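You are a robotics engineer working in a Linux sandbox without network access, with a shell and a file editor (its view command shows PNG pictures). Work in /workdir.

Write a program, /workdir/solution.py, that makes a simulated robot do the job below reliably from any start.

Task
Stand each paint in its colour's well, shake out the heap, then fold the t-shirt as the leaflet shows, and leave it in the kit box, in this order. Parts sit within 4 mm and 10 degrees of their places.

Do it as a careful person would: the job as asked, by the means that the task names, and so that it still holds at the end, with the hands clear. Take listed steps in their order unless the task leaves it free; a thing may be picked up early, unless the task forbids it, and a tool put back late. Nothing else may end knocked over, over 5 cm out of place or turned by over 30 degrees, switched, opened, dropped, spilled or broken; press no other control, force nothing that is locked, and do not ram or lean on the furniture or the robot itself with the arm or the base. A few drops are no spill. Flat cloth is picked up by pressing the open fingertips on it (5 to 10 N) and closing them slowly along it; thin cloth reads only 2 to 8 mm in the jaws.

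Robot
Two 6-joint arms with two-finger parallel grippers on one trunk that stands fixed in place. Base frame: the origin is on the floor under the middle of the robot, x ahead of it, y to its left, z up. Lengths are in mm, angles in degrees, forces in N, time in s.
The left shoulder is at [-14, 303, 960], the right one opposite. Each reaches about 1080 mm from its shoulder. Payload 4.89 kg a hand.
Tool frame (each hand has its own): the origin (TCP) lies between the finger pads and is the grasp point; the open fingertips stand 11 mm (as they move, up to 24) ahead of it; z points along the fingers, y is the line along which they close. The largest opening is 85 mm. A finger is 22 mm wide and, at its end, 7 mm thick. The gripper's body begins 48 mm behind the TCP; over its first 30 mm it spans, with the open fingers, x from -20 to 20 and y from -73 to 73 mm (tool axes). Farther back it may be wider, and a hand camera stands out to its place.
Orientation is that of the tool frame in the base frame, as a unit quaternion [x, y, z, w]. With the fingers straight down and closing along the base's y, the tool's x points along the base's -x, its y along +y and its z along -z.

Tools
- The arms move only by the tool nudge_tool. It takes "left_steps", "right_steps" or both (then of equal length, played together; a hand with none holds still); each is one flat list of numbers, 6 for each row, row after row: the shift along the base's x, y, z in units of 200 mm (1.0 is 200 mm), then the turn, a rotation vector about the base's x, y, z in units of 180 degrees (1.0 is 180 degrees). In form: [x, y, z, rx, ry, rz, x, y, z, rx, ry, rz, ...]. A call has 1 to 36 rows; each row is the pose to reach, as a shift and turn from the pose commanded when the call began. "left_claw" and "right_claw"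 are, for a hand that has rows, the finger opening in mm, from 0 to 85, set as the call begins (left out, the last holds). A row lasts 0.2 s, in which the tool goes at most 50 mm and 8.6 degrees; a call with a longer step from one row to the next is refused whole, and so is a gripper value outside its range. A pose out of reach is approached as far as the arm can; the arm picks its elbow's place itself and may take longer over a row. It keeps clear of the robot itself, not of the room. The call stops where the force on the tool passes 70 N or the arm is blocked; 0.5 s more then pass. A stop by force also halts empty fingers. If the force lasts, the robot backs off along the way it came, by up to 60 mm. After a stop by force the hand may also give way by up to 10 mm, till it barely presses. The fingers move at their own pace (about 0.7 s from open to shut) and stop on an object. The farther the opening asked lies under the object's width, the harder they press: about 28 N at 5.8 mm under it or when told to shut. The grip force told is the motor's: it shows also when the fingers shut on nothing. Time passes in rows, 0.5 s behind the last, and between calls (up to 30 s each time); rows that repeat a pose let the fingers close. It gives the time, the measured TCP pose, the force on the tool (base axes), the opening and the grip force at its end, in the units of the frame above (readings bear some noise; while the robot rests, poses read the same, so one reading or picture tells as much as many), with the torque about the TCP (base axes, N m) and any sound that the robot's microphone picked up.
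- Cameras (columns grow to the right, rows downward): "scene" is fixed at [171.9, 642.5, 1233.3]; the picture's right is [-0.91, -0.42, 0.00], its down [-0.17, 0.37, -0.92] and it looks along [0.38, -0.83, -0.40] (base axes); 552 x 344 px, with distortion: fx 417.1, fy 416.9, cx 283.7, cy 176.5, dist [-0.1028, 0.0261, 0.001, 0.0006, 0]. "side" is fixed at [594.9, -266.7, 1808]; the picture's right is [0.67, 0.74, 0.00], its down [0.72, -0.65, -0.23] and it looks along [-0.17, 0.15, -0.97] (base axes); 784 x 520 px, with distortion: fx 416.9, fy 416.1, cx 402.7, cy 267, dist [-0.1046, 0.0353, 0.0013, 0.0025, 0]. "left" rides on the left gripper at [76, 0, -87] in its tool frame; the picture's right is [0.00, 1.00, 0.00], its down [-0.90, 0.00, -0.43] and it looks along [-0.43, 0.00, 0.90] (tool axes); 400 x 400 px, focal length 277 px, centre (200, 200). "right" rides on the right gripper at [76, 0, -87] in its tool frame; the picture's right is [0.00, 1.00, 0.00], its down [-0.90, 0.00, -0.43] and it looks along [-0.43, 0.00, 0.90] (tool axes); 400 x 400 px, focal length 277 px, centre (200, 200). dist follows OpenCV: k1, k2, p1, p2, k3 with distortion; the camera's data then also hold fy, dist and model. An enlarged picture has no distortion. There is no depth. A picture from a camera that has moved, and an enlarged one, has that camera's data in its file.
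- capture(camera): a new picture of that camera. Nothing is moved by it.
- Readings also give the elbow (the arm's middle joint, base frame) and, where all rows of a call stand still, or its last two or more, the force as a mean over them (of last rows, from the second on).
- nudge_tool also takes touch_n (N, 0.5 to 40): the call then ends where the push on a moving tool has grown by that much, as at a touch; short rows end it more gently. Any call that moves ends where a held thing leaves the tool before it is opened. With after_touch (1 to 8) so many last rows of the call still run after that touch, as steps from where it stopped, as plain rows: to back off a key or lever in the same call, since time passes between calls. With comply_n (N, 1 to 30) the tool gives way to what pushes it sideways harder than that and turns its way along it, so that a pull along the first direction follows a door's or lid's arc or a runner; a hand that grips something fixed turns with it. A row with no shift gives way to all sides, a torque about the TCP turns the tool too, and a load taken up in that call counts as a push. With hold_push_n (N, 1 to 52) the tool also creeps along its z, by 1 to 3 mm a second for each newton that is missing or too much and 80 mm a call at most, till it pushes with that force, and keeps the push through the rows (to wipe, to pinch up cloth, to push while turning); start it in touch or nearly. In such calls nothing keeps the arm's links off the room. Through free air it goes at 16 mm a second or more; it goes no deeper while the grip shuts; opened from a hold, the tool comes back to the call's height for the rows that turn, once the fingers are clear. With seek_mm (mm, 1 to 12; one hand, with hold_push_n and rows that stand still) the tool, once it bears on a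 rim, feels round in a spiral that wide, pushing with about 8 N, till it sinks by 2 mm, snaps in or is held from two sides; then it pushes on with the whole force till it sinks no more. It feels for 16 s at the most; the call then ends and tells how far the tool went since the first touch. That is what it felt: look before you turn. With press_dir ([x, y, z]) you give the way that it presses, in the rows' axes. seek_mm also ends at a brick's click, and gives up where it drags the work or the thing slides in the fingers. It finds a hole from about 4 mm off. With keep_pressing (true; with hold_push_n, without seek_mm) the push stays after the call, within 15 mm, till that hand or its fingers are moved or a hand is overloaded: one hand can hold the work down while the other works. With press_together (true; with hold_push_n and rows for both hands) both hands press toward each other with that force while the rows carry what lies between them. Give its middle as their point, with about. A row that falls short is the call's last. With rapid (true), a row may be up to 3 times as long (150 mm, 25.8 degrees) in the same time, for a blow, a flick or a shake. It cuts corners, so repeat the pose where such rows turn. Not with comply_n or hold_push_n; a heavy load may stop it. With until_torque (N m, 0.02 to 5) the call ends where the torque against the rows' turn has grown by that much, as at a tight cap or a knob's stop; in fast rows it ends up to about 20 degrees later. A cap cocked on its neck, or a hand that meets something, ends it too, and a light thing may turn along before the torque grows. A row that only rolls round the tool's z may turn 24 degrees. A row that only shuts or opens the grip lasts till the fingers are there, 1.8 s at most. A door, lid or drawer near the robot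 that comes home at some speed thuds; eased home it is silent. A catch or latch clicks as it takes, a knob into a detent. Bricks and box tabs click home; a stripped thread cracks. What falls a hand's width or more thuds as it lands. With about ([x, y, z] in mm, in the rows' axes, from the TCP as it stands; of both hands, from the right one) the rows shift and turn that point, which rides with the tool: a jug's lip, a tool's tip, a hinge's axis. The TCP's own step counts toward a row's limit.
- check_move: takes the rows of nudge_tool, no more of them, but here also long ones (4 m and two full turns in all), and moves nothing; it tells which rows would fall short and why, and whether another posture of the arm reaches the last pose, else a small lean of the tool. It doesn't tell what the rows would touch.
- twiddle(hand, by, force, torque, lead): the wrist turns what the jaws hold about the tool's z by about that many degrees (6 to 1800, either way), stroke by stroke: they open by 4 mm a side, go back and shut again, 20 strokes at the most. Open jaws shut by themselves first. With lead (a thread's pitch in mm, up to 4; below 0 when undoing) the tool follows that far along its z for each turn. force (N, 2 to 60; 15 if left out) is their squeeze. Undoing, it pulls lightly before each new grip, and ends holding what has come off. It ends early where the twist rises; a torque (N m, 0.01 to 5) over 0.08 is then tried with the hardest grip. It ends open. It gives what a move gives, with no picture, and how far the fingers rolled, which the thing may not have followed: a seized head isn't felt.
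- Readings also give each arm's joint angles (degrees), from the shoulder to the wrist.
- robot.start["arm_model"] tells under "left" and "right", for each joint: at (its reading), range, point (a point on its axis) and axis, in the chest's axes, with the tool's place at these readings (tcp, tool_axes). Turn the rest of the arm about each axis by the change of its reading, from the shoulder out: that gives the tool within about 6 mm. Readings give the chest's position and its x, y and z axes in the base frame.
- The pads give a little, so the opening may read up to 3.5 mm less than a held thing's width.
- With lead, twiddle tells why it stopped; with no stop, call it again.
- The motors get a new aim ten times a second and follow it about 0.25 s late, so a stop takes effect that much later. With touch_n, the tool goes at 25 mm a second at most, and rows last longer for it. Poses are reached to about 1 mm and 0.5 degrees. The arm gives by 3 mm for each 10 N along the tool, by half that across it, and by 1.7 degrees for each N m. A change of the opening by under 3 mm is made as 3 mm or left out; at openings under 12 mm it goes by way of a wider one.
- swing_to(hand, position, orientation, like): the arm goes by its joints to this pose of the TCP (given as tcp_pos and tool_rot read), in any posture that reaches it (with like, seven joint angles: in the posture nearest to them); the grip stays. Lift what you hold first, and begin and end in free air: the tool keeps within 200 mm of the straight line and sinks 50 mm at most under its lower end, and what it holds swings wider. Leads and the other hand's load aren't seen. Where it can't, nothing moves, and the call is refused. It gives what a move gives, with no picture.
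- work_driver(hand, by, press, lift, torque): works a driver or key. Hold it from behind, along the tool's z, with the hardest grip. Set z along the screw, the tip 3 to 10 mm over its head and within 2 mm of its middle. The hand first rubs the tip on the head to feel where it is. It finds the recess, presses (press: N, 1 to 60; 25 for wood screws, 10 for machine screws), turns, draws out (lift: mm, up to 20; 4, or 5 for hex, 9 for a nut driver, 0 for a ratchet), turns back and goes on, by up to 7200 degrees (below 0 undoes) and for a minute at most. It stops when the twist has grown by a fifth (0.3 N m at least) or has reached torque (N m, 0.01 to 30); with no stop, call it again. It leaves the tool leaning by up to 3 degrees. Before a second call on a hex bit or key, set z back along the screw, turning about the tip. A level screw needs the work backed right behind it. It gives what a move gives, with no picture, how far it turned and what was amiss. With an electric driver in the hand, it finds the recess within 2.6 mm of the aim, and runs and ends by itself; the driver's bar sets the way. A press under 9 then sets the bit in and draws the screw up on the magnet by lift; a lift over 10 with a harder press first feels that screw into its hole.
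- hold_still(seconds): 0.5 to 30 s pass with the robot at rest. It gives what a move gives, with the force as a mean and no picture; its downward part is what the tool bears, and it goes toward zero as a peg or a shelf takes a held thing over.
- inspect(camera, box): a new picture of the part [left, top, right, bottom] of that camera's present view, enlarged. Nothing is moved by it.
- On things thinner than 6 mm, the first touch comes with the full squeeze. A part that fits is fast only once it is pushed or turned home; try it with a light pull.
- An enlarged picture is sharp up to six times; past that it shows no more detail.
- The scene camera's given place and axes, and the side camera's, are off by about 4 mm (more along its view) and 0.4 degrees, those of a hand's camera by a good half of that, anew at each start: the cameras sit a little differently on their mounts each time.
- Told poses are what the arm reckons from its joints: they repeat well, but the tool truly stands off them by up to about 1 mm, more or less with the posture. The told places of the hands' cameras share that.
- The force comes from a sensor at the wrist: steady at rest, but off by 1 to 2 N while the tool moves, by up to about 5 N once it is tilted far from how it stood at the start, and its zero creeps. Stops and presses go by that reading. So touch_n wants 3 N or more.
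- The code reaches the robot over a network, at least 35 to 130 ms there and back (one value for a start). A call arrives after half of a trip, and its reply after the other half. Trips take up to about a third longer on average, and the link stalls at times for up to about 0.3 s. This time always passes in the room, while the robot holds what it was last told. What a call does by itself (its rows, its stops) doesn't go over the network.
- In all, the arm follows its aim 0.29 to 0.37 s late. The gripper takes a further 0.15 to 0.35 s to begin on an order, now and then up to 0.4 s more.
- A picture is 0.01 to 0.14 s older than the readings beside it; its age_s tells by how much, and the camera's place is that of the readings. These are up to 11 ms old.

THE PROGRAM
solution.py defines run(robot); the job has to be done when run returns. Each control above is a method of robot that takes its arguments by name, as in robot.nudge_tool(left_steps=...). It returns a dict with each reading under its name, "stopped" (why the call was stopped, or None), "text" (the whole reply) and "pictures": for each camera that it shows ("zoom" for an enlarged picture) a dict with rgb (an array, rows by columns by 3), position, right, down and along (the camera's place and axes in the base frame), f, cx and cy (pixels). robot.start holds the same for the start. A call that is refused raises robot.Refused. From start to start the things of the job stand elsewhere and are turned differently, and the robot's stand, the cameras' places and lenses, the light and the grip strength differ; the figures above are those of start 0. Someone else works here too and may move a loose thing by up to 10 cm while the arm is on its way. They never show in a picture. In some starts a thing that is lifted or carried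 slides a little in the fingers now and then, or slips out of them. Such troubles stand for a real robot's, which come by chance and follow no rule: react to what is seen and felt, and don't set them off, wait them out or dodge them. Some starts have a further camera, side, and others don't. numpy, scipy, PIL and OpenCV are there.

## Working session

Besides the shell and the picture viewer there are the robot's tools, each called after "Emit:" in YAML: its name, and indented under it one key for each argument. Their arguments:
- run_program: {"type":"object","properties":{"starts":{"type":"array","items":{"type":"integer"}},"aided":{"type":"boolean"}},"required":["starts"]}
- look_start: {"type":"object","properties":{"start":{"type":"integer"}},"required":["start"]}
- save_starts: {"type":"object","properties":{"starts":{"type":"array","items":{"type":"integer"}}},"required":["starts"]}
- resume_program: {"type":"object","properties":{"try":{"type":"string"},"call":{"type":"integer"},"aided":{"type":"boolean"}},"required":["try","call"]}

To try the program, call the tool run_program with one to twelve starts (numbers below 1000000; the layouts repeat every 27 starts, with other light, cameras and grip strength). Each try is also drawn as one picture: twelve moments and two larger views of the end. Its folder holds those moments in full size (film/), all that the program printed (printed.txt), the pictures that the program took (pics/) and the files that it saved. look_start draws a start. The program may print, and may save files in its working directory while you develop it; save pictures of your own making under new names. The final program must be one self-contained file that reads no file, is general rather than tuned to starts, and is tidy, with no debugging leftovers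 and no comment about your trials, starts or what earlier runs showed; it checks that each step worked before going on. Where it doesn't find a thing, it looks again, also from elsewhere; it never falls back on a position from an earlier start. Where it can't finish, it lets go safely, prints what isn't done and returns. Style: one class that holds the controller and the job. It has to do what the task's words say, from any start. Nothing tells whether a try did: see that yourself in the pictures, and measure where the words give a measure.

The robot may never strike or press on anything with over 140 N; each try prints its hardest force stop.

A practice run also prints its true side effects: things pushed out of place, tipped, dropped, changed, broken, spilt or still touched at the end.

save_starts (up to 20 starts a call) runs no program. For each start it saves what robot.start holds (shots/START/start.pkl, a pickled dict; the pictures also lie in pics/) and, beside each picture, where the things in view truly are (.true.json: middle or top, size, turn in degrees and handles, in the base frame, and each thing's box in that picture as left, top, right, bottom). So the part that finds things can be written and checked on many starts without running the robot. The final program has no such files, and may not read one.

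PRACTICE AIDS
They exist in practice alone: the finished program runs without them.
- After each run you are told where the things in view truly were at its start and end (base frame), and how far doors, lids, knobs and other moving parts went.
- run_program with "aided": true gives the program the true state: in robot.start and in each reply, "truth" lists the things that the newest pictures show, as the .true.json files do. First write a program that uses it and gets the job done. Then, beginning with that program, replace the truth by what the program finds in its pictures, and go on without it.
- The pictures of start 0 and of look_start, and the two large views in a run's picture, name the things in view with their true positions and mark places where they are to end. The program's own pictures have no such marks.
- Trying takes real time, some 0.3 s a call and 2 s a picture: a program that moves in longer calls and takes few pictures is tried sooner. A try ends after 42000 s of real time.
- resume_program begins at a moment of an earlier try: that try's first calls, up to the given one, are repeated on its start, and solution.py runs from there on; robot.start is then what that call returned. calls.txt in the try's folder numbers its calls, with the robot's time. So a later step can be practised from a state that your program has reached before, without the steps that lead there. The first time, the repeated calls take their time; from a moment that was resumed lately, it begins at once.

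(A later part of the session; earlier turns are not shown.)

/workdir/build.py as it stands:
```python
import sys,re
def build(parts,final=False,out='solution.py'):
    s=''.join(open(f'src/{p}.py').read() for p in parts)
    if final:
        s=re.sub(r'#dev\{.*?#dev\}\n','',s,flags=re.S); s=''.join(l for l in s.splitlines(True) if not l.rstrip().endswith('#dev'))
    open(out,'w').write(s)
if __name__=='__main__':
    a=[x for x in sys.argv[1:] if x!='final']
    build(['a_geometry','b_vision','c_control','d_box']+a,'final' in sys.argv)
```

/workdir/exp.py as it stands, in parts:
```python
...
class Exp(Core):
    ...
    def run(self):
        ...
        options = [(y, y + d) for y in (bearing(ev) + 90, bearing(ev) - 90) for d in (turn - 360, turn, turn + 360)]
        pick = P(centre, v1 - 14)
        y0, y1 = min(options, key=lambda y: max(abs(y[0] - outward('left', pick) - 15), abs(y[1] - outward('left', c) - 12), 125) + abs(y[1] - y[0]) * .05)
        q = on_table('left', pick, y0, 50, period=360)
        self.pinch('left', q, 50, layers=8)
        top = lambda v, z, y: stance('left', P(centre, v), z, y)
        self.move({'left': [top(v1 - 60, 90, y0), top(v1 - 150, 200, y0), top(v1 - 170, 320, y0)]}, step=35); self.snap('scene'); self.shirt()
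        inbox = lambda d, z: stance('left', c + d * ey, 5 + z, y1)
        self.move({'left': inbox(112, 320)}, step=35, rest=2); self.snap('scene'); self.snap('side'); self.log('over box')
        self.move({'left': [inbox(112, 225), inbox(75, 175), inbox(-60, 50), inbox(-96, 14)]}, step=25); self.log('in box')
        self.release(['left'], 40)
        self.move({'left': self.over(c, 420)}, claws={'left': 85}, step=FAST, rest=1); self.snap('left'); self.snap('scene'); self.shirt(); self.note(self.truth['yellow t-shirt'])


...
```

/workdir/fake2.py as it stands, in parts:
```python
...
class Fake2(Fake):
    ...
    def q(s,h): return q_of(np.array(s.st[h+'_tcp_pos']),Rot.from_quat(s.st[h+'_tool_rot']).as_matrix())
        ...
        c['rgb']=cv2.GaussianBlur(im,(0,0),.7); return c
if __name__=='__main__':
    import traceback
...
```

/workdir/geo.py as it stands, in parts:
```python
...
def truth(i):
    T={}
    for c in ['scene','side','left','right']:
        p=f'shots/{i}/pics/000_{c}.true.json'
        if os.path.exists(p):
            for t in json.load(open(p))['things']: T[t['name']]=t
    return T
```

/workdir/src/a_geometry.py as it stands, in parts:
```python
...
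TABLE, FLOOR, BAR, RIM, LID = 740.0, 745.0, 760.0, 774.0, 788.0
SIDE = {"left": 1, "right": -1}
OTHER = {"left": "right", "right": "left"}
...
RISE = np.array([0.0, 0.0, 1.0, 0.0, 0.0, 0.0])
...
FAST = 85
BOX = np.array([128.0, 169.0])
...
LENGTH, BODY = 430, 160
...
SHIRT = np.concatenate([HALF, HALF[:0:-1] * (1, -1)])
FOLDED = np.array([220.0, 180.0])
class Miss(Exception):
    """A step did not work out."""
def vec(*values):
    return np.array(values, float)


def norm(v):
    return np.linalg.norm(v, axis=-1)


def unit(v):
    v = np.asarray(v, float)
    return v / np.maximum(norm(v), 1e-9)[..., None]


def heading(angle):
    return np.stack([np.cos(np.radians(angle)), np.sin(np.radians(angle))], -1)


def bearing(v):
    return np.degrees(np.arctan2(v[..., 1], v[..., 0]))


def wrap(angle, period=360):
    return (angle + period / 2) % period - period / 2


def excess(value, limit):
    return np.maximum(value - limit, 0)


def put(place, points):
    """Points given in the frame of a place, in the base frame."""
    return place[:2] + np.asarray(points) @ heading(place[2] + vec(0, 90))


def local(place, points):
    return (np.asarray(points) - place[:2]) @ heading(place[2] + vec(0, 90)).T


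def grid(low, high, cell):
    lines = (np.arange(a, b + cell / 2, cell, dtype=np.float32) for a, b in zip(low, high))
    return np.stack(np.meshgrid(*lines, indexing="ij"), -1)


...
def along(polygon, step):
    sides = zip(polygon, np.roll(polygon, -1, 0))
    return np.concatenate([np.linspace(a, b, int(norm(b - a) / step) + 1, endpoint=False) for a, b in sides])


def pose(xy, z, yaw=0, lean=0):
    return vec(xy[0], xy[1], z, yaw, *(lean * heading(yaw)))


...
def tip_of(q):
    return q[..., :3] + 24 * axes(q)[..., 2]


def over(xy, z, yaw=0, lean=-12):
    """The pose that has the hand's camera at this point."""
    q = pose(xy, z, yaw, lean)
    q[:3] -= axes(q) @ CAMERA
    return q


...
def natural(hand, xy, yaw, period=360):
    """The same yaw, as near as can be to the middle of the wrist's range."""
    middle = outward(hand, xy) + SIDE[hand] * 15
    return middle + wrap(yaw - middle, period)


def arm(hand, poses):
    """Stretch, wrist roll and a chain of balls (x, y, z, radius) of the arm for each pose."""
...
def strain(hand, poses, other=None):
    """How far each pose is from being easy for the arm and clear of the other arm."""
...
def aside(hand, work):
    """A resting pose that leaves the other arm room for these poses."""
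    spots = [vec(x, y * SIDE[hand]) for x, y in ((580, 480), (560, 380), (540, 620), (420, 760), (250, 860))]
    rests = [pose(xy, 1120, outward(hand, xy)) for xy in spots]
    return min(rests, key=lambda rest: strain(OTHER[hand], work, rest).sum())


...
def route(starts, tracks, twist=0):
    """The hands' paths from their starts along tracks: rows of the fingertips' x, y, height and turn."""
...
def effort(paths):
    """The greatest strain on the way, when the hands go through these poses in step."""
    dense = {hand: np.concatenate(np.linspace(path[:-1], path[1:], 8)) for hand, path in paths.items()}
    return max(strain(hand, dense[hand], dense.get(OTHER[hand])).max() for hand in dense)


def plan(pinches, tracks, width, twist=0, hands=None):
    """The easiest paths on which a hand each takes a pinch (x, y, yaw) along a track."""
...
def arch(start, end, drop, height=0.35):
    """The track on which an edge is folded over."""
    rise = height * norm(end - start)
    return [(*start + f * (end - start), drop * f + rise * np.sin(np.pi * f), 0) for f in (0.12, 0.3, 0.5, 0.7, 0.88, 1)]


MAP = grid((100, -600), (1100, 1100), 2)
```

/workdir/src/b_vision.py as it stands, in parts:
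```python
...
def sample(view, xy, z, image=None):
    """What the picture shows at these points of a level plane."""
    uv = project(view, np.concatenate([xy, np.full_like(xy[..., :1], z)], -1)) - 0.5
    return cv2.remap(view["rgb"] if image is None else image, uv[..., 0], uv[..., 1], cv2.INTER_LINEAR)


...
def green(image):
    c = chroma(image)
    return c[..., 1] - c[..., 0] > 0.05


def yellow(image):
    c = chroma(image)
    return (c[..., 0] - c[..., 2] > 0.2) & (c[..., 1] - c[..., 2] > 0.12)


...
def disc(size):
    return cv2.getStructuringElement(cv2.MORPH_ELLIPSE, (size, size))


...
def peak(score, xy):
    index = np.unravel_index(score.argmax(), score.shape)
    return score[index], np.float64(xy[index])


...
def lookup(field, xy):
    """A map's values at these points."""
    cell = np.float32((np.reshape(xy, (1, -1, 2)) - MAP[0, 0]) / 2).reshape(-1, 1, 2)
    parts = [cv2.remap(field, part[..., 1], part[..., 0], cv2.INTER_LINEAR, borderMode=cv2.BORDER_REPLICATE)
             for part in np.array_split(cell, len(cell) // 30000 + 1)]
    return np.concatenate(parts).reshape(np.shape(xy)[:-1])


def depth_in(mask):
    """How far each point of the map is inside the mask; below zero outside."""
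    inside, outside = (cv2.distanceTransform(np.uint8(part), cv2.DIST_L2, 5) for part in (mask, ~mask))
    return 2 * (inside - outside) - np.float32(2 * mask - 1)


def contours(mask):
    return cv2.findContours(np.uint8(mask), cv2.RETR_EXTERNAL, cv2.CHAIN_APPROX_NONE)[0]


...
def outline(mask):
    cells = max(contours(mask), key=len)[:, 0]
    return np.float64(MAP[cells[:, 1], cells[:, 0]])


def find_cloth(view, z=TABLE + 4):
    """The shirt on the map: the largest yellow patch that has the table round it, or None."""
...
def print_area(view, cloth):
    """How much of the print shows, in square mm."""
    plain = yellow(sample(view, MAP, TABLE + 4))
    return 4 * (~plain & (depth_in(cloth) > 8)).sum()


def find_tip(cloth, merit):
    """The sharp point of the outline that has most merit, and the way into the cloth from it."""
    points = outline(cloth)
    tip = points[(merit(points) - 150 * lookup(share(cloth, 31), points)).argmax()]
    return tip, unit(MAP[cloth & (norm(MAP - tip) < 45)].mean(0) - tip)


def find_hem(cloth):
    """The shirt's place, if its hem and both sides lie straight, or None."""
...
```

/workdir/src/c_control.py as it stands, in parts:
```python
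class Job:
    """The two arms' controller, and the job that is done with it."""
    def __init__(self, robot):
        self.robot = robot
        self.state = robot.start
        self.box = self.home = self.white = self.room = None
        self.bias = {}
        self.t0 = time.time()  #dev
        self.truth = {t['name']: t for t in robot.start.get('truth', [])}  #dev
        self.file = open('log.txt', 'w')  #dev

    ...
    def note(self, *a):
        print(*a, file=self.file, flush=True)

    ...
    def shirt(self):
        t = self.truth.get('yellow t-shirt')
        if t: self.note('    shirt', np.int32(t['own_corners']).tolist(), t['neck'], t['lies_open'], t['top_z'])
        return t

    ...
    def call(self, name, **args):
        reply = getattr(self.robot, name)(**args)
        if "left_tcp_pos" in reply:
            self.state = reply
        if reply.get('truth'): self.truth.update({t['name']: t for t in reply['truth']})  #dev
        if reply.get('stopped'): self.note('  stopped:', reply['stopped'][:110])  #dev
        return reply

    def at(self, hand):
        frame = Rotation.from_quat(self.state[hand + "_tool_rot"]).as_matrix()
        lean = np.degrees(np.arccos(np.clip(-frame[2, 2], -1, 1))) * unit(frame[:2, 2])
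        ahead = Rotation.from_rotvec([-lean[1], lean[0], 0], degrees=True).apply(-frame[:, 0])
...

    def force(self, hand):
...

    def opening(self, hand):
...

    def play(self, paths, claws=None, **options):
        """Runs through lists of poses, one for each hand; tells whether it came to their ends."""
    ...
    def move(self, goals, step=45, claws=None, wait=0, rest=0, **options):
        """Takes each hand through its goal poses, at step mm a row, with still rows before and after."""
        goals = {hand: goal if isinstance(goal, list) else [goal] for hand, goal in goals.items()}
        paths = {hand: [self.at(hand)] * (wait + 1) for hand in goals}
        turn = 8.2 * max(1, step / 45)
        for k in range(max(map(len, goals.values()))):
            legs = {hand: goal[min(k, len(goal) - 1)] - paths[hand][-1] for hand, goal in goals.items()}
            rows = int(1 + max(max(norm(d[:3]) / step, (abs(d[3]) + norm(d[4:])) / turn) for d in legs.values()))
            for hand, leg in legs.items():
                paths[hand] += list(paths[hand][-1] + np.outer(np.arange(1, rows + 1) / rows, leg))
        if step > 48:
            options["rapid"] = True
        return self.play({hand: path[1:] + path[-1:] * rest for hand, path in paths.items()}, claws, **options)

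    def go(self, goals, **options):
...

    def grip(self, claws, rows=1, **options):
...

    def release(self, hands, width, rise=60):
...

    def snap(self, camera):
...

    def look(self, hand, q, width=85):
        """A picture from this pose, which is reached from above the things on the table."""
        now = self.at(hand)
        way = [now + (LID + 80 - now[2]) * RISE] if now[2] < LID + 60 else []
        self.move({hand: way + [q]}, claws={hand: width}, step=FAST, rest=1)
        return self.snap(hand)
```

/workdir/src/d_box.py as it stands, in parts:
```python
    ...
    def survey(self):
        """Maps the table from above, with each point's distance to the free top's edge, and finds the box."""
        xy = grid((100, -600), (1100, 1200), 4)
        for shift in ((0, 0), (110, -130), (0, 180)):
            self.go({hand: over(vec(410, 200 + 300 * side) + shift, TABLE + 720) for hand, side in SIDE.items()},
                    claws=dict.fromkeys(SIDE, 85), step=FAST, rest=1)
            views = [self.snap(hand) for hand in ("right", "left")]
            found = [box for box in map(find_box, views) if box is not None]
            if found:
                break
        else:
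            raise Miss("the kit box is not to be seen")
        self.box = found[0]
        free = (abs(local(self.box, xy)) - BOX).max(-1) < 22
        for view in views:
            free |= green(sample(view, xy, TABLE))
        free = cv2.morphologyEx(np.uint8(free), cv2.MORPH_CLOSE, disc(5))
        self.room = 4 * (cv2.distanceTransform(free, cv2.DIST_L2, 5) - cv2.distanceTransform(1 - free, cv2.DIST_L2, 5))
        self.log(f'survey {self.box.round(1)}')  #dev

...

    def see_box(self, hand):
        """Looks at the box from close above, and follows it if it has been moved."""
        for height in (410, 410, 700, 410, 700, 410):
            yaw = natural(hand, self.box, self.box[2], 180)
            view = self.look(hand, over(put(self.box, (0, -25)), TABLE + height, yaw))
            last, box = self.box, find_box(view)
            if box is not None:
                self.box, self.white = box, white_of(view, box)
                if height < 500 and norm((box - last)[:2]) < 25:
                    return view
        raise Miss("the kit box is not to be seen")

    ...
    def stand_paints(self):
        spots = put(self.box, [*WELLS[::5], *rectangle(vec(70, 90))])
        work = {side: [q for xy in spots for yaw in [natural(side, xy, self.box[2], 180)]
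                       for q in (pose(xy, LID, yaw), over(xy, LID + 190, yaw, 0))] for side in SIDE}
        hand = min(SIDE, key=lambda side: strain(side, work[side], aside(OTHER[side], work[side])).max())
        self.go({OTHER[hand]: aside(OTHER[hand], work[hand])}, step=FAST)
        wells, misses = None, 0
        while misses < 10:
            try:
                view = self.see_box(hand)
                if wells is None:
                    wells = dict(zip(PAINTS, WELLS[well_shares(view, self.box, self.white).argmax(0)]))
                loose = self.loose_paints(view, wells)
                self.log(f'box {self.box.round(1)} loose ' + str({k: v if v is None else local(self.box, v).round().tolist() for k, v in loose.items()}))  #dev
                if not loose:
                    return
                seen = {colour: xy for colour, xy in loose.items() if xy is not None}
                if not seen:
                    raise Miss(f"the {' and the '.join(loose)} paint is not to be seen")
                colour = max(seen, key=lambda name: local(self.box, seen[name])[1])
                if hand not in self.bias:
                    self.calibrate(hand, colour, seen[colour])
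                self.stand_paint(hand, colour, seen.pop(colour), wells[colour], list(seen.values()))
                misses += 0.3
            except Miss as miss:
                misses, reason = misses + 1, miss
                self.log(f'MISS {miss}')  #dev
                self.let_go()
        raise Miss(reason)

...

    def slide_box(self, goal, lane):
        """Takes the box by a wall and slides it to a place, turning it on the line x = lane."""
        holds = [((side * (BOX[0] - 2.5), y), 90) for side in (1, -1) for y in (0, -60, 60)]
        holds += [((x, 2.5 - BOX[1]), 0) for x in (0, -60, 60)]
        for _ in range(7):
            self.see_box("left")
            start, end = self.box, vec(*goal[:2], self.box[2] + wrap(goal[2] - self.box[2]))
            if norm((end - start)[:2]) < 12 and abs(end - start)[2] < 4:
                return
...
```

```bash
cd /workdir && python - <<'E'
p='src/d_box.py'; s=open(p).read()
old=s[s.index('        xy = grid((100, -600), (1100, 1200), 4)\n'):s.index('        for shift in ((0, 0)')]
s=s.replace(old,'')
old=s[s.index('        free = (abs(local(self.box, xy))'):s.index('    def see_box')]
new='''        free = (abs(local(self.box, MAP)) - BOX).max(-1) < 22
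        for view in views:
            free |= green(sample(view, MAP, TABLE))
        self.spot, self.hub, self.park = lay_out(depth_in(cv2.morphologyEx(np.uint8(free), cv2.MORPH_CLOSE, disc(9)) > 0))
        self.log(f'survey {self.box.round(1)} spot {self.spot} hub {self.hub} park {self.park}')  #dev

'''
s=s.replace(old,new).replace('''"""Maps the table from above, with each point's distance to the free top's edge, and finds the box."""''','"""Finds the box from above, and shares out the free part of the table."""')
old=s[s.index('    def slide_box'):]
new='''    def slide_box(self, goal):
        """Takes the box by the bar that has the wells, and slides it to a place; it is turned at the hub."""
        for _ in range(8):
            self.see_box("left")
            start, end = self.box, vec(*goal[:2], self.box[2] + wrap(goal[2] - self.box[2]))
            self.log(f'box at {start.round()} goal {end.round()}')  #dev
            if norm((end - start)[:2]) < 12 and abs(end - start)[2] < 5:
                return
            keys = [start, end]
            if abs(end - start)[2] > 20:
                keys[1:1] = vec(*self.hub, start[2]), vec(*self.hub, end[2])
            places = np.vstack([start] + [np.linspace(a, b, 2 + int(max(norm((b - a)[:2]) / 30, abs(b - a)[2] / 6)))[1:]
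                                          for a, b in zip(keys, keys[1:])])
            options = []
            for x, spin in itertools.product((-20.5, 20.5), (0, 180)):
                yaw = natural("left", put(start, (x, 141.5)), start[2] + spin) - start[2]
                path = np.array([pose(put(place, (x, 141.5)), BAR + 10, place[2] + yaw) for place in places])
                easy = np.cumprod(strain("left", path) < 15).sum()
                options.append((easy - abs(arm("left", path)[1]).max() / 300, path[:easy]))
            path = max(options, key=lambda option: option[0])[1]
            if len(path) < 2:
                break
            self.reach({"left": path[0] + 75 * RISE}, 76, path)
            self.go({"left": path[0] + 30 * RISE}, step=20)
            if self.move({"left": path[0]}, touch_n=8):
                self.grip({"left": 40})
                self.log('bar')  #dev
                if 46 < self.opening("left") < 60:
                    self.move({"left": list(path[1:])}, step=48)
                    self.box = places[len(path) - 1]
                self.log(f'slid to {self.box.round()}')  #dev
            self.release(["left"], 72, 80)
        raise Miss("the kit box does not slide")

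    def let_go(self):
        """Opens the hands that are down at the table, and lifts them."""
        for hand in SIDE:
            if self.at(hand)[2] < LID + 80:
                self.release([hand], min(self.opening(hand) + 14, 85))

'''
s=s.replace(old,new)
s=s.replace('''        for height in (410, 410, 700, 410, 700, 410):
            yaw = natural(hand, self.box, self.box[2], 180)
            view = self.look(hand, over(put(self.box, (0, -25)), TABLE + height, yaw))
''','''        for height in (410, 410, 700, 410, 700, 410):
            yaw = natural(hand, self.box, self.box[2], 180)
            view = self.look(hand, over(put(self.box, (0, -25)), TABLE + height, yaw))
''')
s=s.replace('''        self.go({OTHER[hand]: aside(OTHER[hand], work[hand])}, step=FAST)
''','''        self.reach({OTHER[hand]: aside(OTHER[hand], work[hand]), hand: self.at(hand)}, 85)
''')
open(p,'w').write(s)

p='src/c_control.py'; s=open(p).read()
old=s[s.index('    def look('):]
new='''    def reach(self, goals, width, work=()):
        """Takes open hands to these poses, above all on the table and clear of each other; an idle hand makes room."""
        start = {hand: self.at(hand) + excess(LID + 60, self.at(hand)[2]) * RISE for hand in SIDE}
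        ends = dict(goals)
        for hand in goals:
            if OTHER[hand] not in goals:
                poses = [*np.linspace(start[hand], goals[hand], 6), *work]
                idle = start[OTHER[hand]]
                in_way = idle[2] < TABLE + 300 or (strain(hand, poses, idle) > strain(hand, poses)).any()
                ends[OTHER[hand]] = aside(OTHER[hand], poses) if in_way else idle
        stops = {hand: [(start[hand] + ends[hand]) / 2, ends[hand], start[hand], aside(hand, ends[OTHER[hand]])]
                 for hand in SIDE}
        ways = ({hand: [start[hand], stop, ends[hand]] for hand, stop in zip(SIDE, pair)}
                for pair in itertools.product(*stops.values()))
        paths = min(ways, key=lambda way: effort(way) + sum(norm(np.diff(path, axis=0)).sum() for path in way.values()) / 100)
        self.go(paths, claws=dict.fromkeys(goals, width), step=FAST, rest=1)

    def look(self, hand, q, width=85):
        self.reach({hand: q}, width)
        return self.snap(hand)

'''
s=s.replace(old,new).replace("self.box = self.home = self.white = self.room = None","self.box = self.white = self.spot = self.hub = self.park = None")
s=s.replace('''            rows = int(1 + max(max(norm(d[:3]) / step, (abs(d[3]) + norm(d[4:])) / turn) for d in legs.values()))
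''','''            rows = int(0.999 + max(max(norm(d[:3]) / step, (abs(d[3]) + norm(d[4:])) / turn) for d in legs.values()))
''').replace("np.arange(1, rows + 1) / rows, leg","np.linspace(0, 1, rows + 1)[1:], leg")
s=s.replace('''        return self.play({hand: path[1:] + path[-1:] * rest for hand, path in paths.items()}, claws, **options)''','''        return self.play({hand: path[1:] + path[-1:] * max(rest, len(path) < 2) for hand, path in paths.items()}, claws, **options)''')
open(p,'w').write(s)

p='src/b_vision.py'; s=open(p).read()
s=s.replace('''def contours(mask):''','''def lay_out(room):
    """Places for the flat shirt, for turning the box and for the box to wait, given the distance to obstacles."""
    spots = grid((200, -160), (340, 200), 10)
    clear = lookup(room, spots[:, :, None] + along(SHIRT, 30)).min(-1)
    front = np.minimum(lookup(room, spots), 60)
    spot = peak(np.minimum(clear, 30) + 0.3 * front - 0.03 * spots[..., 0] - 0.08 * abs(spots[..., 1] + 30), spots)[1]
    hubs = grid((400, -150), (600, 60), 10)
    hub = peak(np.minimum(lookup(room, hubs), 230) - 0.05 * norm(hubs - (450, 0)), hubs)[1]
    lanes = grid((370, spot[1] + 150), (520, spot[1] + 560), 10)
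    lane = lanes[np.minimum(lookup(room, lanes).min(1), 230).argmax(), 0, 0]
    return vec(*spot, 0), hub, vec(lane, spot[1] + 450, -90)


def contours(mask):''')
s+='''

def edge_of(cloth, shirt, axis, way, band):
    """How far the cloth reaches one way along an axis of the shirt, within a band across that axis."""
    points = local(shirt, outline(cloth))
    points = points[(points[:, 1 - axis] > band[0]) & (points[:, 1 - axis] < band[1]), axis]
    points = points[way * points > way * (LENGTH / 4, 0)[axis]]
    if not len(points):
        raise Miss("the t-shirt is not where it was")
    return np.median(points[way * points > (way * points).max() - 14]) + way


def find_cuff(cloth, shirt, side):
    """Where to pinch the sleeve of this side, in the shirt's frame, or None if it does not lie out."""
    points = local(shirt, MAP[depth_in(cloth) > 20])
    points = points[(side * points[:, 1] > BODY + 5) & (points[:, 0] < 240)]
    if len(points) < 20:
        return None
    reach = norm(points - (70, side * 110))
    return points[reach > reach.max() - 8].mean(0)


def find_packet(view, box):
    """The corners of the cloth that lies in or on the box, in the box's frame, or None."""
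    xy = grid(-BOX - 60, BOX + 60, 2)
    cloth = yellow(sample(view, put(box, xy), FLOOR + 12)) & (abs(xy - (0, 150)) > (BOX[0], 32)).any(-1)
    patches = [contour for contour in contours(cloth) if cv2.contourArea(contour) > 1500]
    if not patches:
        return None
    cells = max(patches, key=cv2.contourArea)[:, 0]
    return cv2.boxPoints(cv2.minAreaRect(xy[cells[:, 1], cells[:, 0]]))
'''
open(p,'w').write(s)
E
cat > src/e_cloth.py <<'E'
    # The t-shirt

    def see_cloth(self):
        """A picture of the shirt from above, and the shirt on the map."""
        middle = put(self.spot, (190, 0))
        for hand, xy in (("left", middle), ("right", vec(660, -150)), ("left", middle + (0, 350)), ("right", middle)):
            view = self.look(hand, over(xy, TABLE + 640))
            cloth = find_cloth(view)
            if cloth is not None and MAP[cloth].mean(0)[0] > 720:
                view = self.look("right", over(MAP[cloth].mean(0) - (130, 60), TABLE + 400))
                cloth = find_cloth(view)
            if cloth is not None:
                self.log('seen'); self.shirt()  #dev
                if self.zooms: self.call('inspect', camera=hand, box=[50, 0, 350, 300])  #dev
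                return view, cloth
        raise Miss("the t-shirt is not to be seen")

    def holders(self):
        return [hand for hand in self.pinching if self.opening(hand) > 1]

    def pinch(self, paths, width, thickness=1):
        """Presses the open fingertips on the cloth at the paths' starts, closes them and begins to lift."""
        poses = {hand: path[0] for hand, path in paths.items()}
        self.reach({hand: q + 70 * RISE for hand, q in poses.items()}, width, [q for path in paths.values() for q in path])
        zero = {hand: self.force(hand)[2] for hand in poses}
        for _ in range(2):
            self.go({hand: [q + (thickness + 5) * RISE, q + thickness * RISE] for hand, q in poses.items()}, step=20)
            for _ in range(4):
                push = {hand: self.force(hand)[2] - zero[hand] for hand in poses}
                self.log('pressed ' + str(np.round([*push.values()], 1)))  #dev
                if all(5.5 < value < 11 for value in push.values()):
                    break
                self.go({hand: self.at(hand) + np.clip((push[hand] - 8) / 3, -2.5, 3) * RISE for hand in poses})
            self.pinching = list(paths)
            self.play({hand: [self.at(hand) + rise * RISE for rise in (0.1, 0.3, 0.6, 1, 1.2, 1.4, 8)] for hand in poses},
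                      dict.fromkeys(poses, 0))
            self.log('pinched')  #dev
            poses = {hand: q for hand, q in poses.items() if self.opening(hand) < 1.5}
            if not poses:
                return
            self.grip(dict.fromkeys(poses, width), 4)
        raise Miss("the fingers do not get hold of the t-shirt")

    def carry(self, paths, **options):
        if not self.move({hand: path[1:] for hand, path in paths.items()}, **options) or self.holders() != self.pinching:
            raise Miss("the t-shirt slipped or caught")

    def follow(self, tracks, **options):
        self.carry(route({hand: self.at(hand) for hand in tracks}, tracks, 15), **options)

    def put_down(self, width=28):
        self.log('laid')  #dev
        hands, self.pinching = self.pinching, []
        self.ends = [tip_of(self.at(hand))[:2] for hand in hands]
        self.release(hands, width)

    def shake(self, way):
        now = {hand: self.at(hand) for hand in self.pinching}
        self.play({hand: [q + k * vec(*way, 0, 0, 0) for k in (1, 0, 1, 0, 1, 0, 0)] for hand, q in now.items()}, rapid=True)
        self.log('shaken'); self.peek()  #dev

    def trail(self, hand):
        """Lifts the shirt by one hand, shakes it and draws it out over the table."""
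        side, tip = SIDE[hand], tip_of(self.at(hand))
        far, near = put(self.spot, [(330, -225 * side), (60, 235 * side)])
        back = tip[:2] - (excess(tip[0], 600) / 2, 0.25 * excess(tip[0], 720))
        turn = natural(hand, far, self.at(hand)[3]) - self.at(hand)[3]
        heights = np.maximum(tip[2] - TABLE, (230, 540))
        self.follow({hand: [(*(tip[:2] + back) / 2, heights[0], 0), (*back, heights[1], 0), (far[0], back[1], 620, 0), (*far, 640, turn)]})
        self.shake((0, 0, -70))
        self.follow({hand: [(*far + f * (near - far), height, 0) for f, height in ((0, 570), (0.45, 290), (0.9, 45), (1, 12))]})
        self.put_down()

    def lift_one(self, tip, inward, hand=None, width=36):
        pinch = vec(*tip + (0.5 * width + 6) * inward, bearing(inward))
        paths = plan([pinch], [[(*pinch[:2], 200, 0)]], width, 45, hand and [hand])
        self.pinch(paths, width)
        self.trail(*paths)

    def abreast(self, v, height, span):
        return {hand: (*put(self.spot, (v, side * span / 2)), height, 0) for hand, side in SIDE.items()}

    def span(self):
        return norm(tip_of(self.at("left")) - tip_of(self.at("right")))

    def lay(self, start, end, depth, span, step=38):
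        """Lowers the hanging shirt while the hands draw it from start to end, so that it lies stretched behind them."""
        way = np.sign(end - start)
        keys = [(start, depth + 30), ((start + end) / 2 - way * 25, depth / 2 + 15), (end - way * 55, 35), (end, 10)]
        rows = [self.abreast(v, height, span) for v, height in keys]
        self.follow({hand: [rows[0][hand]] for hand in SIDE}, rest=2)
        self.peek()  #dev
        self.follow({hand: [row[hand] for row in rows[1:]] for hand in SIDE}, step=step)
        self.put_down()

    def lift_two(self, tips):
        """Takes the shirt by two corners, pulls it taut, shakes it and lays it down toward the robot."""
        tips = sorted(tips, key=lambda tip: -tip[0][1])
        pinches = [vec(*tip + 24 * inward, bearing(inward)) for tip, inward in tips]
        span = min(norm((pinches[0] - pinches[1])[:2]) - 10, 440)
        tracks = []
        for (hand, row), pinch in zip(self.abreast(250, 440, span).items(), pinches):
            turn = np.clip(wrap(-90 * SIDE[hand] - pinch[2]), -70, 70)
            tracks.append([(*pinch[:2] + f * (row[:2] - pinch[:2]), height, f * turn) for f, height in ((0.2, 130), (0.6, 300), (1, 440))])
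        paths = plan(pinches, tracks, 34, 30, list(SIDE))
        self.pinch(paths, 34)
        self.carry(paths)
        self.move({hand: self.at(hand) + vec(0, side * (530 - span) / 2, 0, 0, 0, 0) for hand, side in SIDE.items()}, step=3, touch_n=4)
        span = self.span() - 14
        self.log(f'taut {span:.0f}')  #dev
        self.follow({hand: [row] for hand, row in self.abreast(250, 440, span).items()})
        self.shake((-70, 0, 25))
        self.lay(410, 10, 350, span)

    def lift_hem(self, cloth, shirt):
        """Takes the shirt by the hem's corners, shakes it and lays it down collar first."""
        V = self.v  #dev
        pinches = [vec(*put(shirt, (LENGTH - 13, side * (BODY - 20))), shirt[2] + 90) for side in SIDE.values()]
        span = 2 * (BODY - 20) - 2
        tracks = [[(*pinch[:2] + f * (row[:2] - pinch[:2]), height, -f * wrap(shirt[2] - self.spot[2])) for f, height in ((0.3, 130), (0.7, 320), (1, 520))]
                  for pinch, row in zip(pinches, self.abreast(130, 520, span).values())]
        paths = plan(pinches, tracks, 32)
        self.pinch(paths, 32)
        self.carry(paths)
        self.shake(V['shake'])
        self.lay(V['start'], LENGTH - 16, 440, span, V['speed'])

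    def spread(self):
        """Shakes the shirt out until it lies flat and face down; gives it on the map, with its place."""
        for _ in range(14):
            self.budget()  #dev
            try:
                view, cloth = self.see_cloth()
                shirt, ends, self.ends = find_hem(cloth), self.ends, []
                self.note('  hem', shirt, find_hem.seen, 'print', print_area(view, cloth), 'area', 4 * cloth.sum())  #dev
                if shirt is not None and abs(wrap(shirt[2] - self.spot[2])) < 50:
                    cuffs = [find_cuff(cloth, shirt, side) for side in SIDE.values()]
                    top = edge_of(cloth, shirt, 0, -1, (-120, 120))
                    self.note('  top', top, 'cuffs', cuffs)  #dev
                    if top > 35:
                        self.lift_hem(cloth, shirt)
                    elif print_area(view, cloth) > 2500:
                        self.lift_one(*find_tip(cloth, lambda p: -p[:, 1]), "left")
                    elif any(cuff is None for cuff in cuffs) and not self.v.get('anyhow'):
                        self.v['anyhow'] = True  #dev
                        self.v.update(start=self.v['start2'])  #dev
                        self.lift_hem(cloth, shirt)
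                    else:
                        return cloth, shirt
                    continue
                middle = MAP[cloth].mean(0)
                if middle[0] > 720:
                    self.lift_one(*find_tip(cloth, lambda p: -0.15 * p[:, 1]), "right")
                    continue
                first = find_tip(cloth, lambda p: np.mean([norm(p - end) for end in ends or [middle]], 0))
                second = find_tip(cloth, lambda p: norm(p - first[0]))
                if norm(first[0] - second[0]) > 330:
                    self.lift_two([first, second])
                else:
                    self.lift_one(*first)
            except Miss as miss:
                self.log(f'MISS {miss}')  #dev
                self.recover()
        raise Miss("the t-shirt does not spread out")

    def recover(self):
        """Lays down the shirt, if a hand still has it, and frees the hands."""
        holders = self.holders()
        try:
            if holders and self.at(holders[0])[2] > TABLE + 120:
                self.pinching = holders[:1]
                idle = OTHER[holders[0]]
                self.grip({idle: 40}, 3)
                self.go({idle: aside(idle, [self.at(holders[0]), pose(put(self.spot, (330, 225 * SIDE[idle])), 1380)])})
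                self.trail(holders[0])
        except Miss:
            pass
        self.pinching = []
        self.grip(dict.fromkeys(SIDE, 40), 3)
        self.let_go()

    def fold_over(self, shirt, starts, ends, yaw, width, thickness, drop, height):
        """Pinches the shirt at two points of its frame and lays them over at two others."""
        starts, ends = put(shirt, starts), put(shirt, ends)
        paths = plan([vec(*start, shirt[2] + yaw) for start in starts], [arch(a, b, drop, height) for a, b in zip(starts, ends)], width)
        self.note('  plan', round(effort(paths)), {h: (p[0].round(), p[-1].round()) for h, p in paths.items()})  #dev
        self.pinch(paths, width, thickness)
        self.carry(paths, step=30)
        self.peek()  #dev
        self.put_down(self.v['open'])
        return self.see_cloth()[1]

    def fold(self, cloth, shirt):
        """Folds the sleeves and sides in and the hem up; gives the folded shirt's place and length."""
        V = self.v  #dev
        half = FOLDED[1] / 2
        for side in (1, -1):
            cuff = find_cuff(cloth, shirt, side)
            if cuff is None: cuff = vec(60, side * (BODY - 15))  #dev
            hem = vec(edge_of(cloth, shirt, 0, 1, side * 110 + vec(-30, 30)), edge_of(cloth, shirt, 1, side, (350, 410)))
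            starts = np.array([cuff, hem - (V['inset'][0], side * V['inset'][1])])
            ends = starts * (1, -1) + (0, 2 * side * (half - V['over']))
            ends[0, 0] = np.clip(ends[0, 0], 80, 130)
            self.note('  side', side, starts.round().tolist(), ends.round().tolist())  #dev
            cloth = self.fold_over(shirt, starts, ends, V['yaw'], 30, 1, 10 - 3 * side, V['arch'])
            near, far = (edge_of(cloth, shirt, 1, side, (v - 40, v + 40)) for v in (90, 360))
            self.note('  edge', near, far)  #dev
            if side > 0:
                shirt = vec(*put(shirt, (0, near - (far - near) / 3 - half)), shirt[2] + bearing(vec(270, far - near)))
        middle = np.mean([edge_of(cloth, shirt, 1, side, (50, 400)) for side in (1, -1)])
        shirt = vec(*put(shirt, (edge_of(cloth, shirt, 0, -1, (-90, 90)), middle)), shirt[2])
        length = edge_of(cloth, shirt, 0, 1, (-80, 80))
        self.note('  strip', shirt.round(), length)  #dev
        starts, ends = ([(v, 62), (v, -62)] for v in (length - 14, 14 + V['short']))
        cloth = self.fold_over(shirt, starts, ends, 90, 36, 2, 18, V['arch2'])
        middle = np.mean([edge_of(cloth, shirt, 1, side, (30, 190)) for side in (1, -1)])
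        shirt = vec(*put(shirt, (edge_of(cloth, shirt, 0, -1, (-90, 90)), middle)), shirt[2])
        size = edge_of(cloth, shirt, 0, 1, (-80, 80)), 2 * edge_of(cloth, shirt, 1, 1, (30, 190))
        self.note('  packet', shirt.round(), size, cv2.minAreaRect(np.float32(outline(cloth))))  #dev
        return shirt, size[0]

    def turn_into_box(self, shirt, length):
        """Takes the folded shirt by its open end, and lays it in the box on its other side."""
        V = self.v  #dev
        self.slide_box(vec(self.park[0], shirt[1] + 255, self.park[2]))
        inside = vec(*put(self.box, (0, -28)), self.box[2] + 90)
        turn = wrap(inside[2] - shirt[2])
        pinches, tracks = [], []
        way, v0 = (1, 16) if V['flip'] == 'A' else (-1, length - 16)  #dev
        for u in (60, -60):
            pinches.append(vec(*put(shirt, (v0, u)), shirt[2] + 90))
            lift = [(*put(shirt, (v0 + way * v, u)), height, 0) for v, height in ((40, 80), (130, 190), (150, 300))]
            lower = [(*put(inside, (way * v, u)), height, turn) for v, height in
                     ((-length / 2 - 8, 300), (-length / 2 - 8, length + 10), (-15, length / 2 + 10), (length / 2 - 45, 48), (length / 2 - 16, 24))]
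            tracks.append(lift + lower)
        paths = plan(pinches, tracks, 44)
        self.note('  plan', round(effort(paths)), {h: (p[0].round(), p[-1].round()) for h, p in paths.items()})  #dev
        self.pinch(paths, 44, 4)
        self.carry({hand: path[:5] for hand, path in paths.items()}, step=35, rest=2)
        self.log('over box'); self.peek()  #dev
        self.carry({hand: path[4:] for hand, path in paths.items()}, step=25)
        self.put_down(36)
        view = self.see_box("left")
        self.note('  in box', find_packet(view, self.box)); self.note(self.truth.get('yellow t-shirt'))  #dev

E
cat > src/x_cloth.py <<'E'
    zooms = True
    pinching, ends = [], []

    def peek(self):
        for cam in ('scene', 'side'):
            if cam in self.robot.start['pictures']: self.snap(cam)
        self.shirt()

    def budget(self):
        if time.time() - self.t0 > self.limit: raise TimeoutError

    def work(self):
        find_hem.seen = 0
        self.limit = 4200
        b = vec(*self.truth['kit box']['centre'][:2]); k = int(norm(BOXES - b).argmin())
        self.v = dict(BASE); self.v.update(VAR.get(k, {})); self.note('variant', k, self.v)
        self.survey()
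        self.stand_paints()
        self.log('PAINTS DONE')
        home = self.box
        self.slide_box(self.park)
        self.log(f'PARKED {self.box.round(1)}')
        try:
            shirt, length = self.fold(*self.spread())
            self.turn_into_box(shirt, length)
        except Miss as miss:
            self.log(f'MISS {miss}'); self.recover(); return
        self.slide_box(home)
        self.log(f'HOME {self.box.round(1)} {home.round(1)}')
        self.reach({hand: aside(hand, self.at(OTHER[hand])) for hand in SIDE}, 85)


BOXES = np.array([(421,-195),(463,46),(521,36),(600,-18),(452,8),(471,-42),(454,-55),(353,42),(429,59),(476,-43),(384,23),(414,91),(359,-24),(469,41),(543,123),(490,-27),(480,78),(543,24),(461,93),(468,44),(499,-127),(448,16),(586,103),(550,143),(437,66),(543,78),(484,-39)])
BASE = dict(shake=(-60, 0, 25), start=-55, start2=-100, speed=38, yaw=0, inset=(20, 13), over=0, arch=0.35, arch2=0.35, open=28, short=4, flip='A')
VAR = {0: {}, 2: dict(yaw=90, inset=(13, 16), flip='B'), 3: dict(start=-90, start2=-30, arch=0.28, arch2=0.28), 6: dict(speed=90, arch=0.42, arch2=0.42, flip='B'),
       7: dict(start=-25, yaw=90, inset=(13, 16), open=40), 8: dict(shake=(0, 0, 50), open=40, flip='B'), 12: dict(start=-25, speed=70, open=18),
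       14: dict(start=-90, speed=70, yaw=90, inset=(13, 16), arch=0.42), 18: dict(shake=(0, 0, 50), speed=25, arch2=0.28, flip='B'), 19: dict(over=5),
       20: dict(speed=120, yaw=90, inset=(13, 16), arch=0.28), 23: dict(start=-110, start2=-25, over=5, flip='B')}


def run(robot):
    job = Job(robot)
    try:
        job.work()
    except Exception:
        import traceback; job.note(traceback.format_exc()); print('EXC')
E
cat > fake3.py <<'E'
# dry run of the whole job with a scripted cloth
from fake2 import *
import traceback
class Fake3(Fake2):
    def __init__(s,i):
        super().__init__(i); t=s.T['yellow t-shirt']; c=K.vec(*t['centre'][:2]); tip=K.vec(*t['own_corners'][2][:2])
        hull=np.float32([*(c+95*K.heading(np.arange(0,360,20))),tip+20*K.unit(tip-c)]); s.cloth=cv2.convexHull(hull)[:,0]; s.stage=0; s.job=None; s.clothheld=False
    def nudge_tool(s,**kw):
        kw=dict(kw); closing=[h for h in S.SIDE if kw.get(h+'_claw')==0]; opening=[h for h in S.SIDE if kw.get(h+'_claw',0)>10]
        if closing: s.clothheld=True
        elif opening and s.clothheld: s.clothheld=False; s.next()
        if 'touch_n' in kw and 'left_steps' in kw and 'right_steps' in kw:
            for h in S.SIDE: n=len(kw[h+'_steps'])//6; kw[h+'_steps']=kw[h+'_steps'][:6*max(1,n//2)]
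        bar=kw.get('left_claw')==40 and s.q('left')[2]<775 and abs(S.local(s.box,s.q('left')[:2])[1]-141.5)<8
        keep=s.held.get('left') if 'left_claw' not in kw else None
        if bar: q=s.q('left'); kw['left_claw']=55
        st=super().nudge_tool(**kw)
        if bar: s.held['left']=('box',S.local(q[[0,1,3]],s.box[:2]),s.box[2]-q[3])
        return st
    def next(s):
        sp=s.job.spot; P=lambda p: S.put(sp,np.array(p,float))
        flat=S.SHIRT
        shapes=[[(50,-250),(130,-110),(260,30),(320,205),(200,140),(70,-60)],
                [(0,-265),(0,265),(90,220),(150,120),(335,130),(320,80),(200,-100),(80,-200)],
                [(5,-245),(5,245),(40,240),(60,160),(365,160),(365,-160),(60,-160),(40,-240)],
                flat, np.minimum(flat,(999,90)), np.clip(flat,(0,-90),(999,90)), np.clip(flat,(0,-90),(218,90)), None]
        sh=shapes[s.stage]; s.stage+=1; s.cloth=None if sh is None else P(sh)
if __name__=='__main__':
    for k in (map(int,sys.argv[1:]) if len(sys.argv)>1 else range(27)):
        f=Fake3(k); j=f.job=S.Job(f); j.zooms=False; t0=S.time.time()
        try: j.work()
        except Exception: print(k,traceback.format_exc()[-400:])
        log=open('log.txt').read()
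        print(k,round(f.st['t']),'%.0fs'%(S.time.time()-t0),j.spot[:2],j.hub,j.park[:2],'stage',f.stage,'miss',log.count('MISS'),'slides',log.count('slid to'),'leaf',int(f.margin),'plans',[l.split()[1] for l in log.splitlines() if l.startswith('  plan')],len(f.warn),'; '.join(' '.join(map(str,w))[:90] for w in f.warn[:5]))
E
python build.py e_cloth x_cloth && python fake3.py 0 && sed -n '/PAINTS/,$p' log.txt | cut -c1-170 | sed 's/ F\[[^]]*\]//g; s/, /,/g; s/ real [0-9]*//' | grep -v shirt | grep -v pressed | head -80
```

```text
0 376 19s [230. -30.] [450.   0.] [430. 420.] stage 8 miss 0 slides 3 leaf 35 plans ['0', '0', '0', '2'] 4 26 box [ 421.2 -1 arms -7 7 9; 84 pinched arms -80 28 33; 85 pinched arms -67 0 7; 86 shaken arms -74 1 21
[114.9s] PAINTS DONE L[419,-256,1049,-116,5,11] o85.0 R[580,-480,1120,-7,0,0] o85.0
[116.2s] box at [ 421. -195.   64.] goal [430. 420. -90.] L[419,-256,1049,-116,5,11] o85.0 R[580,-480,1120,-7,0,0] o85.0
[123.0s] bar L[303,-114,770,64,0,0] o55 R[580,-480,1120,-7,0,0] o85.0
[134.0s] slid to [430. 420. -90.] L[572,400,770,-90,0,0] o55 R[580,-480,1120,-7,0,0] o85.0
[139.8s] box at [430. 420. -90.] goal [430. 420. -90.] L[405,476,1049,90,0,-12] o85.0 R[580,-480,1120,-7,0,0] o85.0
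[139.8s] PARKED [430. 420. -90.] L[405,476,1049,90,0,-12] o85.0 R[580,-480,1120,-7,0,0] o85.0
[144.0s] seen L[476,-30,1279,0,-12,0] o85.0 R[799,-346,1039,0,-12,0] o85.0
  hem None [] print 0 area 29596
[153.5s] pinched L[476,-30,1279,0,-12,0] o85.0 R[912,-378,768,-66,0,0] o3
[162.9s] shaken L[476,-30,1279,0,-12,0] o85.0 R[551,184,1399,-66,23,28] o3
[167.8s] laid L[476,-30,1279,0,-12,0] o85.0 R[296,-267,775,-66,-15,4] o3
[172.0s] seen L[476,-30,1279,0,-12,0] o85.0 R[580,-480,1120,-7,0,0] o28.0
  hem None [] print 0 area 36140
[181.9s] pinched L[532,152,768,48,0,0] o3 R[288,-255,770,73,-6,-19] o3
  SHORT left [  0. -24.   0.  -0.   0.  -0.]
  SHORT right [ 0. 24.  0. -0. -0.  0.]
[187.1s] taut 468 L[480,211,1204,90,0,0] o3 R[480,-271,1204,90,0,0] o3
[190.1s] shaken L[480,204,1204,90,0,0] o3 R[480,-264,1204,90,0,0] o3
[196.1s] laid L[244,199,773,90,-10,12] o3 R[248,-257,772,90,-20,-17] o3
[200.7s] seen L[476,-30,1279,0,-12,0] o85.0 R[580,-480,1120,-7,0,0] o28.0
  hem None [np.float32(13.2),np.float32(13.4)] print 0 area 92948
[211.0s] pinched L[543,83,768,38,0,0] o3 R[240,-270,770,65,-11,-24] o3
  SHORT left [  0. -24.   0.   0.   0.  -0.]
  SHORT right [ 0. 24.  0.  0.  0.  0.]
[216.4s] taut 468 L[480,211,1204,90,0,0] o3 R[480,-271,1204,90,0,0] o3
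[219.4s] shaken L[480,204,1204,90,0,0] o3 R[480,-264,1204,90,0,0] o3
[225.4s] laid L[244,199,773,90,-10,12] o3 R[248,-257,772,90,-20,-17] o3
[230.0s] seen L[476,-30,1279,0,-12,0] o85.0 R[580,-480,1120,-7,0,0] o28.0
  hem [ 1.64935750e+02 -3.00004377e+01  2.91578232e-03] [np.float32(0.6),np.float32(3.2),np.float32(10.3),np.float32(10.4)] print 0 area 124412
  top 68.06430048124835 cuffs [array([ 90.4752418 ,215.99583369]),array([  89.94216883,-215.5596953 ])]
[239.9s] pinched L[582,110,768,-90,0,0] o3 R[582,-170,768,90,0,0] o3
[245.5s] shaken L[360,109,1284,-90,0,0] o3 R[360,-169,1284,90,0,0] o3
[252.1s] laid L[644,109,774,-90,0,0] o3 R[644,-169,774,90,0,0] o3
[256.7s] seen L[476,-30,1279,0,-12,0] o85.0 R[580,-480,1120,-7,0,0] o28.0
  hem [ 2.30901778e+02 -2.99249459e+01 -1.58455382e-02] [np.float32(0.6),np.float32(14.3),np.float32(16.4),np.float32(16.5),np.float32(16.5),np.float32(16.7),np.flo
  top 6.1123468877727385 cuffs [array([101.14136001,211.74953549]),array([ 100.91179832,-214.01206673])]
  side 1 [[101.0,212.0],[410.0,148.0]] [[101.0,-32.0],[410.0,32.0]]
  plan 0 {'right': (array([332.,182.,763., -0.,  0., -0.]),array([332.,-62.,771., -0.,  0.,  0.])),'left': (array([641.,118.,763., -0.,  0., -0.]),array
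[267.4s] pinched L[641,118,768,0,0,0] o3 R[332,182,768,0,0,0] o3
[270.5s] laid L[641,2,771,0,0,0] o3 R[332,-62,771,0,0,0] o3
[275.1s] seen L[476,-30,1279,0,-12,0] o85.0 R[580,-480,1120,-7,0,0] o28.0
  edge 90.94985972832083 91.02453006716124
  side -1 [[101.0,-215.0],[410.0,-149.0]] [[101.0,35.0],[410.0,-31.0]]
  plan 0 {'left': (array([ 332.,-244., 763.,  -0.,   0.,  -0.]),array([332.,  6.,777., -0.,  0.,  0.])),'right': (array([ 641.,-178., 763.,  -0.,   0.,  
[285.4s] pinched L[332,-244,768,0,0,0] o3 R[641,-178,768,0,0,0] o3
[288.7s] laid L[332,6,777,0,0,0] o3 R[641,-60,777,0,0,0] o3
[293.5s] seen L[476,-30,1279,0,-12,0] o85.0 R[580,-480,1120,-7,0,0] o28.0
  edge -92.00002368874408 -92.0000236858886
  strip [237. -30.  -0.] 423.99999999970385
  plan 0 {'left': (array([647., 30.,763.,-90., -0., -4.]),array([255., 32.,782.,-90.,  0.,  0.])),'right': (array([647.,-92.,765., 90.,  0., 26.]),array
[303.4s] pinched L[647,30,769,-90,0,-4] o3 R[647,-92,771,90,0,26] o3
[308.1s] laid L[255,32,782,-90,0,0] o3 R[262,-100,780,90,-16,20] o3
[312.7s] seen L[476,-30,1279,0,-12,0] o85.0 R[580,-480,1120,-7,0,0] o28.0
  packet [237. -30.  -0.] (np.float64(211.99999999970387),np.float64(182.00000000000003)) ((340.0,-30.0),(180.0,216.0),90.0)
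[315.2s] box at [430. 420. -90.] goal [430. 225. -90.] L[405,476,1049,90,0,-12] o85.0 R[580,-480,1120,-7,0,0] o28.0
[320.0s] bar L[572,441,770,90,0,0] o55 R[580,-480,1120,-7,0,0] o28.0
[322.1s] slid to [430. 225. -90.] L[572,246,770,90,0,0] o55 R[580,-480,1120,-7,0,0] o28.0
[327.9s] box at [430. 225. -90.] goal [430. 225. -90.] L[405,169,1049,-90,0,12] o85.0 R[580,-480,1120,-7,0,0] o28.0
  plan 2 {'left': (array([253., 29.,764.,-90., -0.,-26.]),array([492.,285.,788.,-90.,  0.,  0.])),'right': (array([253.,-85.,763., 90.,  0.,  8.]),array
[337.8s] pinched L[253,30,772,-90,0,-26] o3 R[253,-85,771,90,0,8] o3
[342.9s] over box L[288,285,1064,-90,0,0] o3 R[293,156,1062,90,-13,22] o3
[347.0s] laid L[492,285,788,-90,0,0] o3 R[497,156,786,90,-13,22] o3
  in box None
[353.1s] box at [430. 225. -90.] goal [ 421. -195.   64.] L[405,169,1049,-90,0,12] o85.0 R[580,-480,1120,-7,0,0] o36.0
[357.9s] bar L[572,205,770,-90,0,0] o55 R[580,-480,1120,-7,0,0] o36.0
[367.5s] slid to [ 421. -195.   64.] L[303,-114,770,64,0,0] o55 R[580,-480,1120,-7,0,0] o36.0
[373.3s] box at [ 421. -195.   64.] goal [ 421. -195.   64.] L[419,-256,1049,-116,5,11] o85.0 R[580,-480,1120,-7,0,0] o36.0
[373.3s] HOME [ 421.2 -194.7   64. ] [ 421.1 -194.8   64. ] L[419,-256,1049,-116,5,11] o85.0 R[580,-480,1120,-7,0,0] o36.0
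```

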